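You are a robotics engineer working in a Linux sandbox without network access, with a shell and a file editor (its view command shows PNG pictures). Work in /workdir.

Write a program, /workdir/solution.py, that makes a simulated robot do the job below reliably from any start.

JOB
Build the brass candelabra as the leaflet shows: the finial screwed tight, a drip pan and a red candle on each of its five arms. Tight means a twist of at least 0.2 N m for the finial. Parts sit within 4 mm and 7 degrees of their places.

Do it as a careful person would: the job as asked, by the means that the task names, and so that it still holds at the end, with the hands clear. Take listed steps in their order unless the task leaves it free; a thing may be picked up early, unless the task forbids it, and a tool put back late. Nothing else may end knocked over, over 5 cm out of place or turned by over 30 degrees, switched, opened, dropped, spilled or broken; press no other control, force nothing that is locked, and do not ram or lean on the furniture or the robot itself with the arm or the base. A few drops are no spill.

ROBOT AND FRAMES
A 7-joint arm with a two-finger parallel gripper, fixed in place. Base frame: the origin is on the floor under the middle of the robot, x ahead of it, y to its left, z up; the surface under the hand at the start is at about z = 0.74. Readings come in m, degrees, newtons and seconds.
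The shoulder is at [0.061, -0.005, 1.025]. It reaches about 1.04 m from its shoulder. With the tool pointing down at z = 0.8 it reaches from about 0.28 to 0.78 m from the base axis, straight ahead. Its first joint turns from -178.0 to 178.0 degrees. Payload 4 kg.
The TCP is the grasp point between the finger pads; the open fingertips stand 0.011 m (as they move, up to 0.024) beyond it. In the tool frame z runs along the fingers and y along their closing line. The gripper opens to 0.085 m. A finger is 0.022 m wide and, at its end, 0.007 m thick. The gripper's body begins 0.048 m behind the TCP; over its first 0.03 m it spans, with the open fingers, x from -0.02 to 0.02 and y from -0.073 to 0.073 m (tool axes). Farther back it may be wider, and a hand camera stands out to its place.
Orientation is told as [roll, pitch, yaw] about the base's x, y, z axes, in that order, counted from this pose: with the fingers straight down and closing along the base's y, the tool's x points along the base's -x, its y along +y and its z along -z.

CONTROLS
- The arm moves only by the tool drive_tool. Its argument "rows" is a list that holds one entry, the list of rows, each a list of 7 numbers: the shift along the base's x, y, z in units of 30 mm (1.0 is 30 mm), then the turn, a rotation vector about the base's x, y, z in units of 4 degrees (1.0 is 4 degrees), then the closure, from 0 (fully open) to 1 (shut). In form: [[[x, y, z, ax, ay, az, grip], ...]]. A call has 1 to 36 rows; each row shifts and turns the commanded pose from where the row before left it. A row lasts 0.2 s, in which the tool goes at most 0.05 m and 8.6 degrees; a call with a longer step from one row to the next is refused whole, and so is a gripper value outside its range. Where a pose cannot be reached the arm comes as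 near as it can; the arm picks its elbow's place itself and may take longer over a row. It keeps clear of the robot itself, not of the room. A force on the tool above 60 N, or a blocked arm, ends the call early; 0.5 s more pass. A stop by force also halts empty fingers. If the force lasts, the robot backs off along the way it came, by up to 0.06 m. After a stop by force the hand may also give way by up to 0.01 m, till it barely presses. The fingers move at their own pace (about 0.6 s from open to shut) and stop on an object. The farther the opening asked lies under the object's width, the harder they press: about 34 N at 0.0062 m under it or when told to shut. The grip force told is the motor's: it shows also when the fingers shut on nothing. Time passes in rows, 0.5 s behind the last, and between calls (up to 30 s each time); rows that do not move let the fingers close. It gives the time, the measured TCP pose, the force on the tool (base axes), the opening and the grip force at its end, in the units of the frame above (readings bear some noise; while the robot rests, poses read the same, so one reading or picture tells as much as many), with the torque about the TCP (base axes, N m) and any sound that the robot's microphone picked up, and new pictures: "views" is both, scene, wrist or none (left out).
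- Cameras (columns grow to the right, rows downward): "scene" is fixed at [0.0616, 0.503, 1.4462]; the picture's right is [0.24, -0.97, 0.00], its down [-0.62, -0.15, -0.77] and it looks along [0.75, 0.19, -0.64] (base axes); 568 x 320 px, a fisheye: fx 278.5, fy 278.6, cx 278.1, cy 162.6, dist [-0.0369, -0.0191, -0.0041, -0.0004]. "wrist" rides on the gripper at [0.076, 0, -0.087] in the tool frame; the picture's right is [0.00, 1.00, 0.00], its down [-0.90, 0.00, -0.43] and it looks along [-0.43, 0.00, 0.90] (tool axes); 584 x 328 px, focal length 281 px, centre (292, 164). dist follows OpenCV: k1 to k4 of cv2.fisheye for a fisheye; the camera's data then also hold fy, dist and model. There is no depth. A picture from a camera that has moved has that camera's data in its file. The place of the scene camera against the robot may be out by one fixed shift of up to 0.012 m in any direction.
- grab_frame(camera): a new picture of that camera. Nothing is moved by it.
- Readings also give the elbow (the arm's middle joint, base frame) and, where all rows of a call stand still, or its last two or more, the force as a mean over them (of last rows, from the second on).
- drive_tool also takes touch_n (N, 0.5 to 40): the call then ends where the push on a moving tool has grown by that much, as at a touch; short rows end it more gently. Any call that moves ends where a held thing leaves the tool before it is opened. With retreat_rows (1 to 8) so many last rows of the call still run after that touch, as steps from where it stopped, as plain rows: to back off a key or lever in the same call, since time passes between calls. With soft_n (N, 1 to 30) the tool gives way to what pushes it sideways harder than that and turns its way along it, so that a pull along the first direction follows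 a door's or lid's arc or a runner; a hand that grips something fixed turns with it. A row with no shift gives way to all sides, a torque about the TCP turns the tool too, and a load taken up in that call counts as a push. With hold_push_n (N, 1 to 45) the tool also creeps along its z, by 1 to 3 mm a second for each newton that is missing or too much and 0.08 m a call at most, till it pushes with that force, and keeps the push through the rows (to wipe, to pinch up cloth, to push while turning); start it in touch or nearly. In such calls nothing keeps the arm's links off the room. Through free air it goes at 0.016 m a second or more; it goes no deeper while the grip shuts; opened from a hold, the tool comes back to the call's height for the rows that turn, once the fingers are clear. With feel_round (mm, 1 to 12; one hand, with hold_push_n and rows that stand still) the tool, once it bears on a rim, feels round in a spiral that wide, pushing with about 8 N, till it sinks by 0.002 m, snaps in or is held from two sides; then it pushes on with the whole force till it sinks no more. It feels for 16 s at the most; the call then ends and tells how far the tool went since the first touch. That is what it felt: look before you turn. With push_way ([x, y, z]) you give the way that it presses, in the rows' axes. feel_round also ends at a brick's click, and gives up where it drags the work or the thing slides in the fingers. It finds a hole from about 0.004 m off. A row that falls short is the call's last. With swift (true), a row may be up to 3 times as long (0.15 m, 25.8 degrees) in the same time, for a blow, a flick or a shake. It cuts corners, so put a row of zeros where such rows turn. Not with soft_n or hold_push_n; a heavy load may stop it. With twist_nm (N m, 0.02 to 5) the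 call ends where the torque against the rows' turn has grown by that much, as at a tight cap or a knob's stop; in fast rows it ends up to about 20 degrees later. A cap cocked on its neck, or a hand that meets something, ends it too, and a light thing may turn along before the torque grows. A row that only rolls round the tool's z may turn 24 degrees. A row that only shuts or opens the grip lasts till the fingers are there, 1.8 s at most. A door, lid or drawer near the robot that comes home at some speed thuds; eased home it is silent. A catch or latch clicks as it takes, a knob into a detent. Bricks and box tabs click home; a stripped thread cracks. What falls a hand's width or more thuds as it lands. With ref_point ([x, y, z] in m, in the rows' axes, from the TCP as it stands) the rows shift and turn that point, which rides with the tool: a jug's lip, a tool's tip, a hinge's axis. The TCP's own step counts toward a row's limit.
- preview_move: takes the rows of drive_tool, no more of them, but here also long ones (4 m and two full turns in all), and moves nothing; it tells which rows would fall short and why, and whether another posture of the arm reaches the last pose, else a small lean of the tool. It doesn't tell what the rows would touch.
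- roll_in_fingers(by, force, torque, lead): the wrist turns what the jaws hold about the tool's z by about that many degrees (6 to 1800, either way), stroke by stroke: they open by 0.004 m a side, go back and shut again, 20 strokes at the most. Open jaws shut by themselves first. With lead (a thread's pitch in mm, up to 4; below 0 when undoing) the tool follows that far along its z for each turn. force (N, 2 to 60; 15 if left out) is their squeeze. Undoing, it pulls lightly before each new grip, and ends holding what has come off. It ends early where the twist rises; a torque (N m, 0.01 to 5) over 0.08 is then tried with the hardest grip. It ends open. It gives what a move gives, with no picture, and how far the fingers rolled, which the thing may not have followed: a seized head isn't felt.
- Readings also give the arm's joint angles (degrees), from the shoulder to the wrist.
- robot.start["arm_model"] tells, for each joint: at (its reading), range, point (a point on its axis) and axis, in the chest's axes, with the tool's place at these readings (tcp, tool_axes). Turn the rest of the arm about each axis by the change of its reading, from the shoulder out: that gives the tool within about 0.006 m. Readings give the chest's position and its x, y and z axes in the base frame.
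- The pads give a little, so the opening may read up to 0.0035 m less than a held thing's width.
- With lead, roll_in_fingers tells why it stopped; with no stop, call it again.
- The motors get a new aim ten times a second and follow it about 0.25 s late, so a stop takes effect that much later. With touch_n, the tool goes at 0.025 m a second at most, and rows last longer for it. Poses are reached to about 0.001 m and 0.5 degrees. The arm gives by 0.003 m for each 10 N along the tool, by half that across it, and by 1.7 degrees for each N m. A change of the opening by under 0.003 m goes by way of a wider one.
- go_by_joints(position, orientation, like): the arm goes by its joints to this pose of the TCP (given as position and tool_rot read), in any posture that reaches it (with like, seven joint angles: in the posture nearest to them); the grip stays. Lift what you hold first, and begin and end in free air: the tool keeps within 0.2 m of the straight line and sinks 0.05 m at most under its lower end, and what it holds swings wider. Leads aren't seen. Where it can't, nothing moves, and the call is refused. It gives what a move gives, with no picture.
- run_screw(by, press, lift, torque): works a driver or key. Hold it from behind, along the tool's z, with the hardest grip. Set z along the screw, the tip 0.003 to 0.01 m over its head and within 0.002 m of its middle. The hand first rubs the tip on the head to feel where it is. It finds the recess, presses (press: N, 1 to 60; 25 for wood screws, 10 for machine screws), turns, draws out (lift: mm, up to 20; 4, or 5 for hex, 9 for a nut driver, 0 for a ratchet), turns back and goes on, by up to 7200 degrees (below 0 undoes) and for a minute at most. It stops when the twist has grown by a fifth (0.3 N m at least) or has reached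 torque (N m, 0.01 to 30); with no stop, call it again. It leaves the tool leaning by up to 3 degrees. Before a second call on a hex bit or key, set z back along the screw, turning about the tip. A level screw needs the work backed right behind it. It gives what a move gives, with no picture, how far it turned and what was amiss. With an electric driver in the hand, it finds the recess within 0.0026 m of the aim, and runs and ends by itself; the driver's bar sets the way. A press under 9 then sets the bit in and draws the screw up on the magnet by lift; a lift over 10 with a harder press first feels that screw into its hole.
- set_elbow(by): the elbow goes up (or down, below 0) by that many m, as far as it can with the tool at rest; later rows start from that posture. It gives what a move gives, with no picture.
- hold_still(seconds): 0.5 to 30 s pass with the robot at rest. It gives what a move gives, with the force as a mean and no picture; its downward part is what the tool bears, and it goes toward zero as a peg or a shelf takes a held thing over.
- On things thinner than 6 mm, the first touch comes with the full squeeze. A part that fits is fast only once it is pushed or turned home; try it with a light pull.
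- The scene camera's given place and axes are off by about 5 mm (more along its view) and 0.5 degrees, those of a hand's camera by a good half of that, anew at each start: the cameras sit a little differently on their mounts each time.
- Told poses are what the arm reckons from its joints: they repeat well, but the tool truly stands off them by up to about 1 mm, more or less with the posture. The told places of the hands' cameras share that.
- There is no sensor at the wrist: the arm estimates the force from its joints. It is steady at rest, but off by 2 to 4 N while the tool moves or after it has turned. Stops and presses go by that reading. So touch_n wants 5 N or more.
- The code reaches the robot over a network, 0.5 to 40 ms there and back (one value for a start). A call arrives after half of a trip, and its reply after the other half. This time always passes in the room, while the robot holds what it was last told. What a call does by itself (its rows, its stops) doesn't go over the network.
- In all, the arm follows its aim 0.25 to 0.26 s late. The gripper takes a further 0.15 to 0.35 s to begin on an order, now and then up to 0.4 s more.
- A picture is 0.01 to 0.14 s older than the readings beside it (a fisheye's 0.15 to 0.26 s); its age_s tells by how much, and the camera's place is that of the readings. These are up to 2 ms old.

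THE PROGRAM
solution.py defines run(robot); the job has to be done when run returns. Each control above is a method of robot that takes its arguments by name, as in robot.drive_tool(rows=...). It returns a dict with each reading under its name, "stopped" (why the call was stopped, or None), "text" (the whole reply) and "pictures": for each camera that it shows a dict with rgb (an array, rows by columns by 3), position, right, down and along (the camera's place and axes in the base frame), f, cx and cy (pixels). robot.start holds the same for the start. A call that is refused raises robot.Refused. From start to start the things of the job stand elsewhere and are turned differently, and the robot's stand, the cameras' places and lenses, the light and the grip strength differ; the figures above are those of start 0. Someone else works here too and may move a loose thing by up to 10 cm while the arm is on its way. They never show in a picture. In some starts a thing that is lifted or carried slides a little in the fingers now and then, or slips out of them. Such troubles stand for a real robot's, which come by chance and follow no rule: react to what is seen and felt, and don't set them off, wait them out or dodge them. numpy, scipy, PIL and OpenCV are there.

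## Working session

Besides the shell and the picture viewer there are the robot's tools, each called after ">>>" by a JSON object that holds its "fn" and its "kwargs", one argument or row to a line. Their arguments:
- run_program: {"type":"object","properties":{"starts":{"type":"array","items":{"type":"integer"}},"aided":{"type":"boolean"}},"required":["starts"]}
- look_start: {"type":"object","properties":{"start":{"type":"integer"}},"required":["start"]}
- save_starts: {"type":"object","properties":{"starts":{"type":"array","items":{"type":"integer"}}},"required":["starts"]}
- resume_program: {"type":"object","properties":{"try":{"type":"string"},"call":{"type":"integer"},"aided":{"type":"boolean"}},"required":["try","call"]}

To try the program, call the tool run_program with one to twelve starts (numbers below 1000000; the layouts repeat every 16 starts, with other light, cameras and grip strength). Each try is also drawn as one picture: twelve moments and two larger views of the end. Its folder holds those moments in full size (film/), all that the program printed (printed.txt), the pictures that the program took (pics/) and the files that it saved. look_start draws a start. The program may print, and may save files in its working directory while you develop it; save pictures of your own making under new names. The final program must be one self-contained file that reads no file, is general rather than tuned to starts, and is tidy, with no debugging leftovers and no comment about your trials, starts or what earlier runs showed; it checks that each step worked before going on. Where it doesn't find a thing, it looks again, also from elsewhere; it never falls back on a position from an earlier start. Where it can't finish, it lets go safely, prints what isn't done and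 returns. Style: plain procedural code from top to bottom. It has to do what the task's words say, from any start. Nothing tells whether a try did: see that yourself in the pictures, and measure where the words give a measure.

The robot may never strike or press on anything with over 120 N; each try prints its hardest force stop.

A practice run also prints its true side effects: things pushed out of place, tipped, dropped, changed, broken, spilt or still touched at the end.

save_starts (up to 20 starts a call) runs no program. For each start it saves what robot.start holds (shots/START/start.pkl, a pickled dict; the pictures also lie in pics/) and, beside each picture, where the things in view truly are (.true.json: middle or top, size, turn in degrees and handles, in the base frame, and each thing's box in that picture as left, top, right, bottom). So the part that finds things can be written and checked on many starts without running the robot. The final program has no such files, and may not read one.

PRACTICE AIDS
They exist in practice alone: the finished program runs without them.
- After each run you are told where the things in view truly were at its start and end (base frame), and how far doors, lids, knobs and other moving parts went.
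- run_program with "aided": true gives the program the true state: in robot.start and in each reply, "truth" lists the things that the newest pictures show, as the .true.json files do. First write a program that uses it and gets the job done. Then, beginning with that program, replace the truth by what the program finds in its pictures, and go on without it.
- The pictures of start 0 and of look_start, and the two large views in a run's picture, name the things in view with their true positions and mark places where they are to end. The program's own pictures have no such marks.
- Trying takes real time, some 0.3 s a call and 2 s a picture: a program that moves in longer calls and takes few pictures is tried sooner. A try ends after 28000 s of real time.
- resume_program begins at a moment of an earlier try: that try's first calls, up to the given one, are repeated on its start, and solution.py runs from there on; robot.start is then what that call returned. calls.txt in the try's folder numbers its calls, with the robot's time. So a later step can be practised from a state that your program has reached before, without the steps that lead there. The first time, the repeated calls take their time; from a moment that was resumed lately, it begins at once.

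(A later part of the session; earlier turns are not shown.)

```bash
cd /workdir; cat src/p2_vision.py src/p3_find.py
```

```text
# ---------------------------------------------------------------- pictures

def fingertip(opening):
    """How far the fingertips stand beyond the TCP."""
    return math.sqrt(0.05715 ** 2 - (opening / 2 - 0.00543) ** 2) - 0.0325


def aim_camera(view):
    """Places the view's camera by the TCP and the calibrated mount."""
    view["A"] = view["told"] @ turned(W["fix"][3:])
    view["c"] = view["tcp"] + view["told"] @ (W["mount"] + W["fix"][:3])


def camera_axes(picture):
    u, _, vt = np.linalg.svd(np.stack([picture["right"], picture["down"], picture["along"]], 1))
    return u @ vt


def project(view, points):
    q = (points - view["c"]) @ view["A"]
    return q[..., :2] / np.maximum(q[..., 2:], 1e-3) * view["f"] + view["middle"]


def sample(image, pixels, how=cv2.INTER_LINEAR):
    flat = pixels.reshape(-1, 2).astype(np.float32)
    padded = np.zeros((len(flat) // 1000 + 1, 1000, 2), np.float32)
    padded.reshape(-1, 2)[:len(flat)] = flat
    values = cv2.remap(image, padded, None, how, borderMode=cv2.BORDER_CONSTANT)
    return values.reshape(-1, *image.shape[2:])[:len(flat)].reshape(pixels.shape[:-1] + image.shape[2:])


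def paint_hull(mask, view, points, value):
    pixels = np.clip(project(view, points), -3000, 3000)
    cv2.fillConvexPoly(mask, cv2.convexHull(np.round(pixels).astype(np.int32)), value)


def make_view(picture, tcp, R, opening):
    """A wrist picture with its camera, maps of what each pixel is made of, and what the fingers leave clear."""
    rgb = picture["rgb"].astype(np.float32)
    view = dict(rgb=rgb, told=camera_axes(picture), tcp=tcp, f=picture["f"],
                middle=np.array([picture["cx"], picture["cy"]]) - 0.5)
    aim_camera(view)
    logs = np.log(cv2.GaussianBlur(rgb, (0, 0), 0.7) + 6)
    tone = np.dstack([logs[..., 0] - logs[..., 1], logs[..., 1] - logs[..., 2], logs[..., 1]])
    if W["tone"] is None:
        green = (tone[..., 0] < -0.03) & (tone[..., 1] > 0.05) & (tone[..., 2] > 3.9)
        W["tone"] = np.median(tone[green], 0) if green.mean() > 0.05 else None
    red, yellow, light = (tone - (np.float32([-0.11, 0.17, 5.0]) if W["tone"] is None else W["tone"])).transpose(2, 0, 1)
    golden = ramp(yellow, 0.2, 0.4) * ramp(red, 0.8, 0.65)
    view["brass"] = np.maximum(golden, ramp(light, 0.33, 0.47))
    view["wax"] = ramp(red - yellow, 0.5, 0.85)
    view["table"] = np.float32((red < 0.075) & (abs(yellow) < 0.13) & (light > -1.0) & (light < 0.35))
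    view["paper"] = np.float32((abs(red - 0.14) < 0.06) & (abs(yellow + 0.09) < 0.08) & (light > -0.3))
    bright = cv2.GaussianBlur(np.log(rgb + 12), (0, 0), 1.0)
    view["slope"] = [cv2.Sobel(bright, cv2.CV_32F, dx, 1 - dx, scale=1 / 8) for dx in (1, 0)]
    clear = np.zeros(rgb.shape[:2], np.float32)
    clear[3:-3, 3:-3] = 1
    y, z = opening / 2, fingertip(opening)
    for side in (1, -1):
        pad = corners((-0.012, y - 0.0005, z - 0.04), (0.012, y + 0.009, z + 0.001))
        link = corners((-0.014, y + 0.004, z - 0.04), (0.014, y + 0.014, z - 0.024))
        knuckle = corners((-0.02, y + 0.004, z - 0.075), (0.02, y + 0.031, z - 0.052))
        for points in (pad, np.vstack([link, knuckle])):
            paint_hull(clear, view, points * [1, side, 1] @ R.T + tcp, 0)
    view["clear"] = clear
    return view


def sketch(part, view):
    """Where a part's edges fall in a view: points in the part's axes, pixels, outward normals, which bound it."""
    shape, R, t = SHAPES[part["kind"]], part["R"], part["t"]
    eye = (view["c"] - t) @ R
    step = max(0.0012, 2 * np.linalg.norm(eye - shape["centre"]) / view["f"])
    edges = outline(shape, eye, step)
    shown = (edges[0][:, 2] <= part["hidden"][0]) | (edges[0][:, 2] >= part["hidden"][1])
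    points, tangent, outward, bounds = [e[shown] for e in edges]
    pixels, ahead, out = [project(view, (points + 1e-4 * d) @ R.T + t) for d in (0, tangent, outward)]
    normal = unit((ahead - pixels)[:, ::-1] * [1, -1])
    normal *= np.where(((out - pixels) * normal).sum(1, keepdims=True) < 0, -1, 1)
    return points, pixels, normal, bounds


def contrast(kind, view, pixels, normal):
    """Sums along outlines: how much more of the part's stuff lies inside than outside, and the points in sight."""
    stuff = view["wax" if kind == "candle" else "brass"]
    clear = sample(view["clear"], pixels, cv2.INTER_NEAREST)
    step = sample(stuff, pixels - 2 * normal) - sample(stuff, pixels + 2 * normal)
    return (step * clear).sum(-1), clear.sum(-1)


def sharpness(view, pixels, normal):
    """Sums along outlines: how plainly an edge of any colours runs there, and the points in sight."""
    clear = sample(view["clear"], pixels, cv2.INTER_NEAREST)
    dx, dy = [sample(image, pixels) for image in view["slope"]]
    across = np.linalg.norm(dx * normal[:, :1] + dy * normal[:, 1:], axis=-1)
    along = np.linalg.norm(dx * normal[:, 1:] - dy * normal[:, :1], axis=-1)
    return (np.tanh(np.maximum(across - along, 0) / 0.1) * clear).sum(-1), clear.sum(-1)


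def nearest_edges(view, pixels, normal, reach):
    """Offsets along the normals to the colour edges next to these pixels, and which of them are real."""
    s = np.arange(-reach - 1, reach + 1.01, 0.25)
    line = pixels[:, None] + normal[:, None] * s[None, :, None]
    beside = (normal[:, ::-1] * [1, -1])[:, None]
    colour = sum(sample(view["rgb"], line + k * beside, cv2.INTER_CUBIC) for k in (-1, 0, 1)) / 3
    change, s = colour[:, 6:] - colour[:, :-6], s[3:-3]
    grey = change.mean(2, keepdims=True)
    strength = np.sqrt(grey[..., 0] ** 2 + 3 * ((change - grey) ** 2).sum(2))
    rows = np.arange(len(pixels))
    j = np.clip((strength * np.exp(-0.5 * (s / reach) ** 2)).argmax(1), 1, len(s) - 2)
    for _ in range(4):
        j = np.clip(j - 1 + strength[rows[:, None], j[:, None] + [-1, 0, 1]].argmax(1), 1, len(s) - 2)
    a, b, c = [strength[rows, j + k] for k in (-1, 0, 1)]
    offset = s[j] + 0.25 * np.clip(0.5 * (a - c) / np.minimum(a - 2 * b + c, -1e-6), -1, 1)
    return offset, (b > 10) & (b >= a) & (b >= c)


def match(part, view, reach, slide=0):
    """Pairs the part's outline with edges in the view, first sliding it by up to slide pixels to its best place."""
    points, pixels, normal, bounds = sketch(part, view)
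    if slide:
        shifts = np.mgrid[-slide:slide + 1, -slide:slide + 1].reshape(2, -1).T
        score = sharpness(view, pixels + shifts[:, None], normal)[0]
        score += 0.5 * contrast(part["kind"], view, pixels[bounds] + shifts[:, None], normal[bounds])[0]
        pixels = pixels + shifts[np.argmax(score - 0.003 * len(pixels) * np.linalg.norm(shifts, axis=1))]
    clear = sample(view["clear"], pixels, cv2.INTER_NEAREST) > 0
    points, pixels, normal = points[clear], pixels[clear], normal[clear]
    offset, real = nearest_edges(view, pixels, normal, reach)
    share = (real & (abs(offset) < 0.9)).sum() / max(clear.sum(), 0.4 * len(clear), 1)
    return dict(points=points[real], edge=(pixels + normal * offset[:, None])[real], normal=normal[real],
                share=share, sight=clear.mean(), count=max(clear.sum(), 1))


def agreement(part, view):
    """The share of the part's outline that lies on edges of the view."""
    return match(part, view, 1.5)["share"]


def fit(group, give, reaches=(3, 2, 1.5, 1.5), slide=0, axes=np.eye(3), pivot=None, calibrate=False):
    """Moves each part of the group until its outline lies on the edges of its views.

    give is how readily it moves: mm along and degrees about axes. With calibrate the camera's mount and the
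    table's height are fitted too.
    """
    spread = np.tile(np.r_[np.array(give[:3]) / 1000, np.radians(give[3:])], len(group))
    spread = np.r_[spread, np.array([0.01] * 3 + [0.015] * 3 + [0.00015]) * calibrate] + 1e-7
    x = np.zeros(len(spread))
    first = [(p["R"], p["t"], p["t"] if pivot is None else pivot) for p in group]
    fix, table = W["fix"], W["table"]
    for reach in reaches:
        pairs = [(k, v, match(p, v, reach, slide)) for k, p in enumerate(group) for v in p["views"]]
        for scale in (max(slide, reach) / 2, max(slide / 4, reach / 3), reach / 3):
            H, b = np.diag(spread ** -2.0), -x / spread ** 2
            for k, view, m in pairs:
                X = m["points"] @ group[k]["R"].T + group[k]["t"]
                q = (X - view["c"]) @ view["A"]
                miss = ((project(view, X) - m["edge"]) * m["normal"]).sum(1)
                seen = view["f"] / q[:, 2:] * np.c_[m["normal"], -(m["normal"] * q[:, :2] / q[:, 2:]).sum(1)]
                g = seen @ view["A"].T
                J = np.c_[g @ axes, np.cross(X - first[k][2], g) @ axes, -seen, -np.cross(q, seen), g[:, 2]]
                weighted = J.T / (1 + (miss / scale) ** 2)
                index = np.r_[6 * k:6 * k + 6, -7:0]
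                H[np.ix_(index, index)] += weighted @ J
                b[index] -= weighted @ miss
            x += spread * np.linalg.solve(H * np.outer(spread, spread), b * spread)
            for k, (R, t, centre) in enumerate(first):
                turn = turned(axes @ x[6 * k + 3:6 * k + 6])
                group[k]["R"] = turn @ R
                group[k]["t"] = centre + turn @ (t - centre) + axes @ x[6 * k:6 * k + 3] + UP * x[-1]
            if calibrate:
                W["fix"], W["table"] = fix + x[-7:-1], table + x[-1]
                for _, view, _ in pairs:
                    aim_camera(view)
        slide = 0


def scan(kind, R, spots, views):
    """How well the part, turned by R, stands out in the views at each of these spots."""
    total, sight, size = np.zeros((3, len(spots)))
    cells = np.unique(np.floor(spots[:, :2] / 0.06), axis=0, return_inverse=True)[1].ravel()
    for view in views:
        for cell in np.unique(cells):
            chosen = cells == cell
            points, _, normal, bounds = sketch(new_part(kind, spots[chosen].mean(0), R), view)
            if kind == "foot":
                bounds &= points[:, 2] < 0.03
            keep = np.flatnonzero(bounds)[::max(1, bounds.sum() // 50)]
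            score, count = contrast(kind, view, project(view, spots[chosen, None] + points[keep] @ R.T), normal[keep])
            total[chosen] += score / max(len(keep), 1)
            sight[chosen] += count / max(len(keep), 1)
    return total / np.maximum(sight, min(0.7 * len(views), 1.5))


def likely_spots(kind, R, height, centre, radius, views):
    """Places round centre at which the views show the part's stuff where its body would be."""
    grid = np.mgrid[-radius:radius:0.003, -radius:radius:0.003].reshape(2, -1).T
    spots = np.c_[grid[gap(grid, (0, 0)) < radius] + centre[:2], np.full((gap(grid, (0, 0)) < radius).sum(), height)]
    shape = SHAPES[kind]
    r, z = (0.04, 0.015) if kind == "foot" else (0.02, 0.002) if kind == "pan" else \
        (0.4 * shape["profile"][:, 0].max(), 0.55 * shape["profile"][:, 1].max())
    probes = (np.array([(r, 0, z), (-r, 0, z), (0, r, z), (0, -r, z)]) + shape["centre"]) @ R.T
    hits, count = np.zeros((2, len(spots)))
    for view in views:
        pixels = project(view, spots[:, None] + probes)
        clear = sample(view["clear"], pixels, cv2.INTER_NEAREST)
        hits += (sample(view["wax" if kind == "candle" else "brass"], pixels) * clear).sum(1)
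        count += clear.sum(1)
    return spots[hits > 0.6 * np.maximum(count, 3)]


def candidates(kind, R, height, centre, radius, views, most):
    """The best places for a part so turned, as new parts with their score."""
    spots = likely_spots(kind, R, height, centre, radius, views)
    score, found = scan(kind, R, spots, views) if len(spots) else np.zeros(0), []
    while len(found) < most and len(score) and score.max() > 0.25:
        best = score.argmax()
        found.append(dict(new_part(kind, spots[best], R), score=score[best], views=list(views)))
        score[gap(spots, spots[best]) < 0.015] = 0
    return found



# ---------------------------------------------------------------- finding the parts

FLAT = (10, 10, 0, 0, 0, 0)  # how a part that stands on something may move in a fit
RACKED = (5, 5, 1, 0, 0, 5)
BENCH = np.array([0.32, 0.48])
COUNT = dict(foot=1, hub=1, thick=1, cover=1, slim=1, finial=1, pan=5, candle=5, arm=5)
MAP_ORIGIN, MAP_STEP, MAP_CELLS = np.array([-0.25, -0.05]), 0.002, 560
CANDLE_REST, ARM_REST, ARM_DROOP = 0.008, 0.0605, 3.8


def refitted(part, views, give=FLAT, slide=3, **options):
    """A copy of the part fitted to these views, with the mean share of its outline that they bear out."""
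    copy = dict(part, views=views)
    fit([copy], give, (2, 1.5, 1.5), slide, **options)
    copy["share"] = np.mean([agreement(copy, view) for view in views])
    return copy


def calibrate(views):
    """Fits the camera's mount so that the plainest parts stand in one place in all views."""
    anchors = []
    for kind, most in (("foot", 1), ("pan", 4)):
        found = [c for view in views[:2] for c in candidates(kind, np.eye(3), W["table"], BENCH, 0.4, [view], most)]
        for c in sorted(found, key=lambda c: -c["score"]):
            if c["score"] > 0.55 and all(gap(c["t"], a["t"]) > 0.04 for a in anchors):
                copies = [refitted(c, [view], slide=8) for view in views if match(c, view, 1.5)["sight"] > 0.6]
                c["views"] = [copy["views"][0] for copy in copies if copy["share"] > 0.62]
                anchors.append(c)
    fit(anchors, FLAT, (2,), 8, calibrate=True)
    fit(anchors, FLAT, (2, 2, 1.5), 3, calibrate=True)


def judged(part, views, give=FLAT):
    """The part fitted to the views that show it, with a merit that tells how plainly they do."""
    views = [view for view in views if match(part, view, 1.5)["sight"] > 0.6]
    views = [view for view in views if scan(part["kind"], part["R"], part["t"][None], [view])[0] > 0.25]
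    if not views:
        return dict(part, merit=0)
    part = refitted(part, views, give, 2)
    part["views"] = [view for view in views if agreement(part, view) > 0.6 * part["share"]]
    part["merit"] = (part["share"] + scan(part["kind"], part["R"], part["t"][None], part["views"])[0]) / 2
    return part


def overlaps(part, others):
    """Whether the part would take up the place of one of the others."""
    points = body(part)
    for other in others:
        for a, b in ((points, other), (body(other), part)):
            q, shape = (a - b["t"]) @ b["R"] - SHAPES[b["kind"]]["centre"], SHAPES[b["kind"]]["profile"]
            top = 0.03 if b["kind"] == "foot" else shape[:, 1].max()
            if ((gap(q, (0, 0)) < 0.8 * shape[:, 0].max()) & (q[:, 2] > -0.002) & (q[:, 2] < top)).any():
                return True
    return False


def adopt(found, least):
    """Adds the best of the found parts to the known ones, as far as parts of their kind are missing."""
    for part in sorted(found, key=lambda p: -p["merit"]):
        if part["merit"] > least and len(parts(part["kind"])) < COUNT[part["kind"]] and not overlaps(part, parts()):
            W["parts"].append(part)


def find_standing(kind, centre, radius, views):
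    """Parts of this kind that stand upright near centre."""
    height = W["table"] + CANDLE_REST * (kind == "candle")
    found = candidates(kind, np.eye(3), height, centre, radius, views, COUNT[kind] + 3)
    return [judged(part, views) for part in found]


def find_racked_arms(centre, radius, views):
    """Arms that hang in the rack near centre: first their cups, then the way they point."""
    cup, height = SHAPES["arm"]["centre"], W["table"] + ARM_REST
    found = []
    for spot in candidates("cup", np.eye(3), height + (spin(0, ARM_DROOP) @ cup)[2], centre, radius, views, 8):
        R = max([spin(heading, ARM_DROOP) for heading in range(0, 360, 4)], key=lambda R: sum(
            sample(view["brass"], project(view, spot["t"] + (ARM_TUBE - cup) @ R.T)).sum() for view in views))
        found.append(judged(new_part("arm", spot["t"] - R @ cup, R), views, RACKED))
    if found:
        best = max(found, key=lambda p: p["merit"])
        found += [judged(p, views, RACKED) for p in candidates("arm", best["R"], height, best["t"], 0.22, views, 8)]
    return found


def turn_to_sockets(hub, views):
    """Turns the hub about its axis until its sockets lie on the dark spots of the views."""
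    holes = np.array([spin(72 * k) @ (r, y, 0.022) for k in range(5) for r in (0.016, 0.022) for y in (-0.003, 0.003)])
    hub["R"] = min([hub["R"] @ spin(a) for a in range(-36, 36, 2)], key=lambda R: sum(
        np.log(sample(view["rgb"], project(view, holes @ R.T + hub["t"])) + 10).sum() for view in views))


def is_gone(part, view):
    """Whether the view shows bare table where the part should be."""
    _, pixels, normal, bounds = sketch(part, view)
    inside = (pixels - 2 * normal)[bounds]
    clear = sample(view["clear"], inside, cv2.INTER_NEAREST) > 0
    return clear.mean() > 0.6 and sample(view["table"], inside[clear]).mean() > 0.45


def cell_of(points):
    return tuple(np.clip(np.round((points[..., :2] - MAP_ORIGIN) / MAP_STEP).astype(int), 0, MAP_CELLS - 1).T)


def disc(radius):
    return cv2.getStructuringElement(cv2.MORPH_ELLIPSE, (2 * round(radius / MAP_STEP) + 1,) * 2)


def map_cells():
    grid = MAP_ORIGIN + MAP_STEP * np.dstack(np.mgrid[:MAP_CELLS, :MAP_CELLS])
    return np.dstack([grid, np.full(grid.shape[:2], W["table"])])


def map_clutter(views):
    """Heights over the table of all that is not a part: holders, the leaflet, other things."""
    cells = map_cells()
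    bare, paper = np.zeros((2, MAP_CELLS, MAP_CELLS), np.float32)
    for view in views:
        pixels = project(view, cells)
        bare += sample(view["table"] * view["clear"], pixels)
        paper += sample(view["paper"] * view["clear"], pixels)
    taken = np.uint8(bare < 0.9)
    for part in parts():
        if part["t"][2] < W["table"] + 0.004:
            taken[gap(cells, part["t"]) < SHAPES[part["kind"]]["profile"][:, 0].max() + 0.006] = 0
    taken = cv2.morphologyEx(taken, cv2.MORPH_OPEN, disc(0.008))
    paper = cv2.morphologyEx(np.uint8(paper > 0.9), cv2.MORPH_CLOSE, disc(0.02)) * taken
    paper = cv2.morphologyEx(paper, cv2.MORPH_OPEN, disc(0.03))
    depth = cv2.distanceTransform(taken, cv2.DIST_L2, 3) * MAP_STEP
    W["clutter"] = np.float32(np.maximum(0.045 * taken, paper * np.minimum(2.4 * depth, 0.26)))
```

```bash
cd /workdir; cat src/p4_move.py
```

```text
# ---------------------------------------------------------------- moving

UPPER_ARM, FOREARM, HAND_LENGTH = 0.4208, 0.3143, 0.31
WIDEST = 0.085


class Trouble(Exception):
    """A step did not go as it should; it may be tried again."""


def hand(heading, lean=0.0):
    """The tool's axes with its camera side towards heading and the fingers leaning that way."""
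    return spin(heading - 180, lean) @ TOOL_DOWN


def facing(R):
    return heading_of(R[:, 1]) + 90


def bearing(p):
    return heading_of(p - W["shoulder"])


def joints_for(p, R, flipped=False):
    """Joint angles for a pose, with the elbow up and the wrist bent down or flipped; None if out of reach."""
    wrist = p - HAND_LENGTH * R[:, 2] - W["shoulder"]
    cosine = (wrist @ wrist - UPPER_ARM ** 2 - FOREARM ** 2) / (2 * UPPER_ARM * FOREARM)
    if abs(cosine) >= 1:
        return None
    elbow = math.acos(cosine)
    lift = math.atan2(gap(wrist, (0, 0)), wrist[2]) - math.atan2(FOREARM * math.sin(elbow), UPPER_ARM + FOREARM * cosine)
    M = spin(heading_of(wrist), math.degrees(lift + elbow)).T @ R
    roll, twist = heading_of(M[:, 2]), heading_of(M[2] * [-1, 1, 1])
    bend = angle_between(M[:, 2], UP) * (-1 if flipped else 1)
    return np.array([heading_of(wrist), math.degrees(lift), 0, math.degrees(elbow),
                     wrapped(180 * flipped - roll), bend, wrapped(180 * flipped + 180 - twist)])


def ease(p, R, flipped=False):
    """How many degrees the joints keep from awkward angles at a pose; below 0 it should not be used."""
    q = joints_for(p, R, flipped)
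    if q is None:
        return -90
    return min(q[3] - 20, 140 - q[3], (150 if flipped else 115) - abs(q[4]), abs(q[5]) - 14, 111 - abs(q[5]),
               160 - abs(q[6]))


def note(reply):
    """Takes in the readings of a reply; a held part rides with the tool, unless it has left it."""
    W["reply"], W["p"], W["opening"] = reply, np.array(reply["position"]), reply["grip_width"]
    W["R"] = Rotation.from_euler("xyz", reply["tool_rot"], degrees=True).as_matrix() @ TOOL_DOWN
    for part in parts(state="held"):
        part["R"], part["t"] = W["R"] @ part["hold"][0], W["p"] + W["R"] @ part["hold"][1]
        if W["closure"] == 1 and (W["opening"] < 0.003 or "left the tool" in (reply["stopped"] or "")):
            forget(part)
            W["aim"] = W["p"], W["R"]
            raise Trouble(f"the {part['kind']} slipped out of the fingers")
    return reply


def forget(part):
    """Gives up knowing where a part is, so that it is searched for."""
    W["parts"] = others(part)
    W["dropped"].add(part["kind"])
    W["stale"] = True


def drive(poses, **options):
    """Sends the tool through poses that lie a row apart; tells whether it got to the last."""
    rows, (p, R) = [], W["aim"]
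    for next_p, next_R in poses:
        turn = Rotation.from_matrix(next_R @ R.T).as_rotvec(degrees=True)
        rows.append([float(x) for x in (*(next_p - p) / 0.03, *turn / 4, W["closure"])])
        p, R = next_p, next_R
    for start in range(0, len(rows), 36):
        stopped = note(W["robot"].drive_tool(rows=[rows[start:start + 36]], **options))["stopped"]
        if stopped:
            break
    if not stopped and np.linalg.norm(W["p"] - p) > 0.002:
        note(W["robot"].hold_still(seconds=0.6))
    miss, twist = W["p"] - p, Rotation.from_matrix(W["R"] @ R.T).as_rotvec()
    arrived = not stopped and np.linalg.norm(miss) < 0.0035 and np.linalg.norm(twist) < 0.04
    if arrived:
        W["aim"] = p + 0.3 * miss, turned(0.3 * twist) @ R
    elif stopped and "row's line" in stopped:
        W["aim"] = min(between(W["aim"], (p, R), 0.0002), key=lambda pose: np.linalg.norm(pose[0] - W["p"]))
    else:
        W["aim"] = W["p"], W["R"]
    return arrived


def between(start, end, step=0.04, turn=7.0):
    """Poses a row apart on the straight way from start to end."""
    (p, R), (end_p, end_R) = start, end
    twist = Rotation.from_matrix(end_R @ R.T).as_rotvec()
    count = math.ceil(max(np.linalg.norm(end_p - p) / step, math.degrees(np.linalg.norm(twist)) / turn, 1))
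    return [(p + (end_p - p) * s, turned(twist * s) @ R) for s in np.arange(1, count + 1) / count]


def go(p, R=None, step=0.04, **options):
    return drive(between(W["aim"], (p, W["aim"][1] if R is None else R), step), **options)


def rise(by, step=0.04):
    return go(W["aim"][0] + UP * by, step=step)


def set_opening(width):
    W["closure"] = float(np.clip(1 - width / WIDEST, 0, 1))
    drive([W["aim"]] * 3)


def feel_to(p, R=None, step=0.02, pushes=(9, 13, 16, 16, 16)):
    """Moves on gently until p or a touch, and returns how far short it stays.

    The force reading wavers, so a stop only counts when a firmer push gets no farther.
    """
    way = unit(p - W["p"])
    for push in pushes:
        before = W["p"]
        go(p, R, step, touch_n=push)
        if not W["reply"]["stopped"] or push == pushes[-1] and (W["p"] - before) @ way < 0.0015:
            break
    return (p - W["p"]) @ way


def settle(p, R):
    """Comes down to a pose until it is met closely, since very small moves are not followed."""
    for _ in range(5):
        drive(between(W["aim"], (p + UP * 0.004, R)) + [(p, R)] * 2)
        if gap(W["p"], p) < 0.0003:
            break


def look():
    note(W["robot"].drive_tool(rows=[[[0] * 6 + [W["closure"]]]], views="wrist"))
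    return make_view(W["reply"]["pictures"]["wrist"], W["p"], W["R"], W["opening"])


def block(low, high):
    """Points over the faces of a box."""
    grid = np.meshgrid(*[np.linspace(a, b, 2 + int((b - a) / 0.007)) for a, b in zip(low, high)])
    points = np.array(grid).reshape(3, -1).T
    return points[(np.isclose(points, low) | np.isclose(points, high)).any(1)]


def hand_skin(opening):
    """Points all over the hand, its cameras and the wrist, in the tool's axes."""
    y, z = opening / 2, fingertip(opening)
    finger = [block((-0.011, y, z - 0.038), (0.011, y + 0.008, z)),
              block((-0.014, y, z - 0.04), (0.014, y + 0.016, z - 0.026)),
              block((-0.02, y, -0.05), (0.02, min(y + 0.04, 0.074), z - 0.038)),
              block((-0.021, 0, -0.09), (0.021, 0.064 + 0.11 * opening, -0.048))]
    around = np.array([spin(a)[:, 0] for a in range(0, 360, 10)])
    wrist = [around * (0.04 if back < 0.19 else 0.048) - UP * back for back in np.arange(0.092, 0.33, 0.008)]
    fittings = [block((0.04, -0.021, -0.124), (0.103, 0.021, -0.072)),
                block((-0.057, -0.019, -0.122), (-0.03, 0.019, -0.08)),
                block((0.02, -0.05, -0.18), (0.082, 0.05, -0.143))]
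    return np.vstack(finger + [points * [1, -1, 1] for points in finger] + wrist + fittings)


def heights(things):
    """The top of these parts and of the clutter, over each cell of the map."""
    top = W["table"] + np.where(W["clutter"] > 0, W["clutter"], -1)
    for part in things:
        points = body(part)
        np.maximum.at(top, cell_of(points), points[:, 2])
    return np.float32(top)


def others(part):
    return [p for p in parts() if p is not part]


def travel(p, R, opening=None, flipped=None):
    """Goes up, over all that stands in the way, and down to a pose."""
    if opening is not None:
        W["closure"] = float(np.clip(1 - opening / WIDEST, 0, 1))
    if flipped is not None and flipped != W["flipped"]:
        flip_wrist(flipped)
    start, start_R = W["aim"]
    cloud = np.vstack([hand_skin(WIDEST)[::3]] + [(body(q) - W["p"]) @ W["R"] for q in parts(state="held")])
    top = cv2.dilate(heights([q for q in parts() if q["state"] != "held"]), disc(0.036))
    top = np.maximum(top, W["table"] + 0.1)
    swing = wrapped(facing(R) - bearing(p)) + wrapped(bearing(p) - bearing(start)) - wrapped(facing(start_R) - bearing(start))
    tilt = Rotation.from_matrix((spin(swing) @ start_R).T @ R).as_rotvec()
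    count = math.ceil(max(gap(p, start) / 0.04, abs(swing) / 6.5, math.degrees(np.linalg.norm(tilt)) / 4, 1))
    way = [(start + (p - start) * s, spin(swing * s) @ start_R @ turned(tilt * s)) for s in np.arange(count + 1) / count]
    need = np.array([(top[cell_of(cloud @ B.T + q)] - cloud @ B[2]).max() + 0.018 for q, B in way])
    need = np.maximum(need, [q[2] for q, _ in way])
    level = np.minimum(np.maximum.accumulate(need), np.maximum.accumulate(need[::-1])[::-1])
    way = [W["aim"]] + [(np.r_[q[:2], z], B) for (q, B), z in zip(way, level)]
    poses = [pose for a, b in zip(way, way[1:]) for pose in between(a, b, 0.045, 8.2)]
    arrived, like = drive(poses), joints_for(*way[-1], W["flipped"])
    if not arrived or like is not None and abs(like - W["reply"]["joint angles"]).max() > 70:
        regain(*way[-1])
    if not go(p, R) and np.linalg.norm(W["p"] - p) > 0.006:
        raise Trouble("the way down was blocked")


def by_joints(p, R, flipped):
    """Goes to a pose in the planned posture; tells whether the robot found a way."""
    like = joints_for(p, R, flipped)
    if like is None:
        return False
    angles = Rotation.from_matrix(R @ TOOL_DOWN).as_euler("xyz", degrees=True)
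    try:
        note(W["robot"].go_by_joints(position=p.tolist(), orientation=angles.tolist(), like=like.tolist()))
    except W["robot"].Refused:
        return False
    W["aim"], W["flipped"] = (W["p"], W["R"]), W["reply"]["joint angles"][5] < 0
    return W["flipped"] == flipped


def regain(p, R):
    """Brings the arm back into its planned posture, well above everything, and then to the pose."""
    if W["reply"]["stopped"]:
        raise Trouble("the way was blocked")
    flipped, high = W["flipped"], max(p[2], 1.06)
    while joints_for(np.r_[p[:2], high], R, flipped) is None and high > p[2]:
        high -= 0.01
    go(np.r_[W["p"][:2], max(high, W["p"][2])])
    by_joints(np.r_[p[:2], high], R, flipped)
    go(p, R)


def flip_wrist(flipped):
    """Changes between the two postures of the wrist, high over the near edge of the table."""
    for heading, reach, height in ((48, 0.53, 0.06), (60, 0.56, 0.1), (40, 0.5, 0.12), (75, 0.55, 0.06)):
        spot = W["shoulder"] + spin(75)[:, 0] * reach + UP * height
        travel(spot, hand(heading, 46 if W["flipped"] else 30))
        if any(by_joints(spot, hand(heading, lean), flipped) for lean in ((46, 56) if flipped else (30, 20, 10))):
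            return
    raise Trouble("the wrist cannot be turned over")


def viewpoint(target, heading, lean, distance):
    """The pose from which the camera has the target in the middle of its picture."""
    R = hand(heading, lean)
    return target - R @ (W["lens"] + distance * W["sight"]), R
```

```bash
cd /workdir; cat src/p5_grip.py
```

```text
# ---------------------------------------------------------------- surveying

# the point looked at, and the hand's heading, lean and distance
SURVEY = [((0.48, 0.42), 40, 40, 0.45), ((0.40, 0.33), 40, 25, 0.43), ((0.27, 0.43), -5, 25, 0.36),
          ((0.27, 0.45), 60, 0, 0.38), ((0.22, 0.47), 65, 25, 0.43), ((0.10, 0.70), 80, 38, 0.44),
          ((0.27, 0.43), 125, 25, 0.36)]
WIDER_SURVEY = [((0.55, 0.28), 20, 30, 0.40), ((0.45, 0.55), 45, 40, 0.40), ((0.25, 0.68), 70, 40, 0.40),
                ((0.08, 0.55), 90, 25, 0.42)]


def look_from(places):
    views = []
    for spot, heading, lean, distance in places:
        p, R = viewpoint(np.r_[spot, W["table"]], heading, lean, distance)
        p[2] = max([p[2]] + [body(part)[:, 2].max() + 0.05 for part in parts(state="mounted")])
        travel(p, R, WIDEST, False)
        views.append(look())
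    return views


def missing():
    return [kind for kind in COUNT if len(parts(kind)) < COUNT[kind]]


def find_loose(views):
    W["parts"] = parts(state="mounted")
    found = [p for kind in missing() if kind != "arm" for p in find_standing(kind, BENCH, 0.45, views)]
    if "arm" in missing():
        found += find_racked_arms(BENCH, 0.55, views)
    adopt(found, 0.45)


def survey():
    """Looks over the table and finds all parts that are not mounted; looks again if one is missing or has moved."""
    for _ in range(3):
        views = look_from(SURVEY)
        if not W["calibrated"]:
            calibrate(views)
        find_loose(views)
        if missing():
            views += look_from(WIDER_SURVEY)
            find_loose(views)
        if not any(is_gone(part, view) for part in parts(state="loose") for view in views):
            break
    for hub in parts("hub", "loose"):
        turn_to_sockets(hub, hub["views"])
    if not W["calibrated"]:
        fit(parts(), FLAT, (1.5, 1.5), calibrate=True)
    if len(parts("arm", "loose")) == 5:
        W["rack"] = np.mean([arm["t"] for arm in parts("arm")], axis=0)
    map_clutter(views)
    W["calibrated"], W["stale"] = len(missing()) < 3, False


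def watch(view):
    """Notes whether a loose part has left its place."""
    W["stale"] |= any(is_gone(part, view) for part in parts(state="loose"))


# ---------------------------------------------------------------- gripping

# width, height of the fingers' lowest corner, height of the hold, and the leans of the hand that will do
GRIPS = dict(foot=(0.008, 0.155, 0.17, (25, 15)), thick=(0.0416, 0.009, 0.018, (25,)),
             hub=(0.0616, 0.004, 0.012, (25, 20)), cover=(0.0516, 0.0015, 0.006, (15, 20, 25)),
             slim=(0.0256, 0.018, 0.029, (20, 10, 30)), finial=(0.0264, 0.003, 0.009, (0,)),
             pan=(0.055, 0.0015, 0.007, (25, 20, 30)), candle=(0.0174, 0.062, 0.076, (5, 10, 15, 20, 25)))
PLAY = 0.015  # how much wider than a part the fingers open
ARM_LEAN, ARM_WIDTH = 50, 0.0119


def tcp_for(corner, R, width):
    """Where the TCP is when the lowest corner of the fingers is at this point."""
    return corner + R @ (0.011, 0, -fingertip(width))


def grip_pose(kind, t, heading, lean):
    """The pose of the tool that holds an upright part with its axis in the middle of the pads."""
    width, low, hold, _ = GRIPS[kind]
    slope, up = math.tan(math.radians(lean)) + 1e-6, hold - low
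    ahead = (min(up / slope, 0.022 / math.cos(math.radians(lean)) - up * slope) - up * slope) / 2
    R = hand(heading, lean)
    return tcp_for(t + spin(heading) @ (-ahead, 0, low), R, width), R


def arm_grip_pose(arm):
    R = arm["R"] @ hand(0, ARM_LEAN)
    return tcp_for(arm["t"] + arm["R"] @ (0.005, 0, 0.002), R, ARM_WIDTH), R


def margins(things):
    """Height maps of these parts and the clutter, widened by growing margins."""
    top = heights(things)
    return [(margin, cv2.dilate(top, disc(margin)) + 0.002) for margin in (0.004, 0.008, 0.012, 0.018)]


def room_for(points, maps):
    """The widest margin that these points keep, also on their way up."""
    cells = cell_of(points)
    return max([0] + [margin for margin, top in maps if (points[:, 2] > top[cells]).all()])


def best_grip(kind, t, things, leans=None, headings=None):
    """The heading and lean that leave the hand most room round a part at t, and that room."""
    maps, cloud, best = margins(things), hand_skin(GRIPS[kind][0] + PLAY), (-np.inf, 0, 0, -1)
    for rank, lean in enumerate(leans or GRIPS[kind][3]):
        for heading in bearing(t) + np.arange(-150, 151, 10) if headings is None else headings:
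            p, R = grip_pose(kind, t, heading, lean)
            comfort = min(ease(p, R), ease(p + UP * (0.13 if kind == "candle" else 0.11), R))
            if comfort > 0:
                room = room_for(cloud @ R.T + p, maps)
                score = 1000 * room + min(comfort, 25) / 8 - abs(wrapped(heading - bearing(t))) / 50 - rank
                best = max(best, (score + 20 * (room > 0), heading, lean, room))
    return best[1:]


def plan_pick(part, things, leans=None):
    heading, lean, room = best_grip(part["kind"], part["t"], things, leans)
    return heading, lean, room if room_for(body(part) + UP * 0.045, margins(things)[:1]) else 0


def confirm(part, give=FLAT):
    """Looks at a part from close by and takes over its place."""
    view = look()
    watch(view)
    seen = refitted(part, [view], give, 8)
    if W["stale"] or seen["share"] < 0.4:
        W["stale"] = True
        raise Trouble(f"things are no longer as they were round the {part['kind']}")
    part.update(seen)
    return view


def close_on(part, p, R, width):
    """Goes down round the part and grips it."""
    go(np.r_[p[:2], min(W["aim"][0][2], p[2] + 0.03)], R)
    if feel_to(p, R) > 0.003:
        W["stale"] = True
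        raise Trouble(f"the fingers met something on their way to the {part['kind']}")
    set_opening(0)
    if not width - 0.007 < W["opening"] < width + 0.003:
        W["stale"] = True
        set_opening(min(max(width, W["opening"]) + PLAY, WIDEST))
        raise Trouble(f"the fingers did not close on the {part['kind']} as they should")
    offset = (part["t"] - W["p"]) @ W["R"] * [1, 0, 1]
    part.update(state="held", hold=(W["R"].T @ part["R"], offset), hidden=(0, 0), width=W["opening"])
    note(W["reply"])


def pick(part, leans=None):
    """Takes up a part that stands upright."""
    kind = part["kind"]
    heading, lean, room = plan_pick(part, others(part), leans)
    if room <= 0:
        raise Trouble(f"there is no room to grip the {kind}")
    p, R = grip_pose(kind, part["t"], heading, lean)
    travel(p + UP * 0.075, R, GRIPS[kind][0] + PLAY, False)
    view = confirm(part)
    if kind == "hub":
        turn_to_sockets(part, [view])
        part.update(refitted(part, [view], (5, 5, 0, 0, 0, 5)))
    close_on(part, *grip_pose(kind, part["t"], heading, lean), GRIPS[kind][0])
    part["lean"] = lean
    rise(0.035, 0.012)


def pick_arm(arm):
    """Takes an arm by its root block, levels it so that its peg is free, and draws it out of the rack."""
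    p, R = arm_grip_pose(arm)
    travel(p + UP * 0.07, R, 0.034, True)
    confirm(arm, (5, 5, 0.2, 0, 0.2, 3))
    close_on(arm, *arm_grip_pose(arm), ARM_WIDTH)
    level = spin(heading_of(arm["R"][:, 0]), 0.5)
    peg = np.array([-0.0015, 0, -0.008])
    p, R = pose_for(arm, level, peg, arm["t"] + arm["R"] @ peg)
    go(p + UP * 0.002, R)
    rise(0.026, 0.004)


def pose_for(part, R, point, target):
    """The pose of the tool that turns the held part to R and brings this point of it to target."""
    tool = R @ part["hold"][0].T
    return target - R @ point - tool @ part["hold"][1], tool


def upright(part, heading, axis=UP):
    """The held part's axes when it is set along axis and the hand faces heading."""
    R = spin(heading - facing(W["R"])) @ part["R"]
    across = np.cross(R[:, 2], axis)
    return turned(unit(across) * math.radians(angle_between(R[:, 2], axis))) @ R


def release(part, state, width=None):
    part["state"] = state
    set_opening(min(width or W["opening"] + PLAY, WIDEST))


def support(part, view):
    """How much of the part's outline the view bears out, as against the whole length of it in the expected pose."""
    m = match(part, view, 1.5)
    return m["share"] * min(1.0, m["count"] / part["count"])


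def study_hold(part, view):
    """Finds in the view how the part sits in the fingers, and masks it for what is looked for next."""
    axes, kind = W["R"], part["kind"]
    pivot = W["p"] + axes[:, 2] * (fingertip(W["opening"]) - 0.012)
    slender = kind in ("arm", "candle")
    part["count"] = match(part, view, 1.5)["count"]
    best = refitted(part, [view], (1, 1, 0.1, 1, 1, 1) if slender else FLAT, 3, pivot=pivot)
    shifts = np.mgrid[-15:16, 0:1, -15:16].reshape(3, -1).T / 1000
    guesses = []
    for pitch in range(-40, 41, 4):
        turn = turned(axes[:, 1] * math.radians(pitch))
        guess = dict(part, R=turn @ part["R"], t=pivot + turn @ (part["t"] - pivot))
        points, _, normal, _ = [e[::2] for e in sketch(guess, view)]
        score, count = sharpness(view, project(view, (guess["t"] + shifts @ axes.T)[:, None] + points @ guess["R"].T), normal)
        score = score / np.maximum(count, 0.6 * len(points)) - 2 * np.linalg.norm(shifts, axis=1) - abs(pitch) / 1000
        guesses.append((score.max(), dict(guess, t=guess["t"] + axes @ shifts[score.argmax()])))
    for _, guess in sorted(guesses, key=lambda g: -g[0])[:4]:
        guess = refitted(guess, [view], (2, 0.3, 2, 0.2, 3, 0.2), 0, axes=axes, pivot=pivot)
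        if support(guess, view) > support(best, view) + (0.12 if "slid" not in best else 0):
            best = dict(guess, slid=True)
    part.update(R=best["R"], t=best["t"], share=best["share"], hold=(axes.T @ best["R"], (best["t"] - W["p"]) @ axes))
    hidden = np.zeros_like(view["clear"])
    paint_hull(hidden, view, body(part), 1)
    view["clear"] = view["clear"] * (1 - cv2.dilate(hidden, np.ones((7, 7), np.uint8)))


def room_below(top, level):
    """The distance from each cell to the nearest thing that is higher than level."""
    return cv2.distanceTransform(np.uint8(top <= W["table"] + level), cv2.DIST_L2, 5) * MAP_STEP


def put_down(part):
    """Stands the held part on a free spot away from the candelabra."""
    cells, things = map_cells(), others(part)
    room = np.minimum(room_below(heights(things), -0.01), 0.075)
    reach = gap(cells, W["shoulder"])
    fits = (reach > 0.38) & (reach < 0.63) & np.all([gap(cells, foot["t"]) > 0.2 for foot in parts("foot")], axis=0)
    spot = cells.reshape(-1, 3)[np.argmax(fits + 10 * room - gap(cells, part["t"]))]
    heading = best_grip(part["kind"], spot, things, [part["lean"]])[0]
    p, R = pose_for(part, upright(part, heading), np.zeros(3), spot)
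    travel(p + UP * 0.02, R)
    feel_to(p)
    release(part, "loose")
    rise(0.075)
    part["t"], part["R"] = np.r_[part["t"][:2], W["table"]], spin(heading_of(part["R"][:, 0]))
    confirm(part)
```

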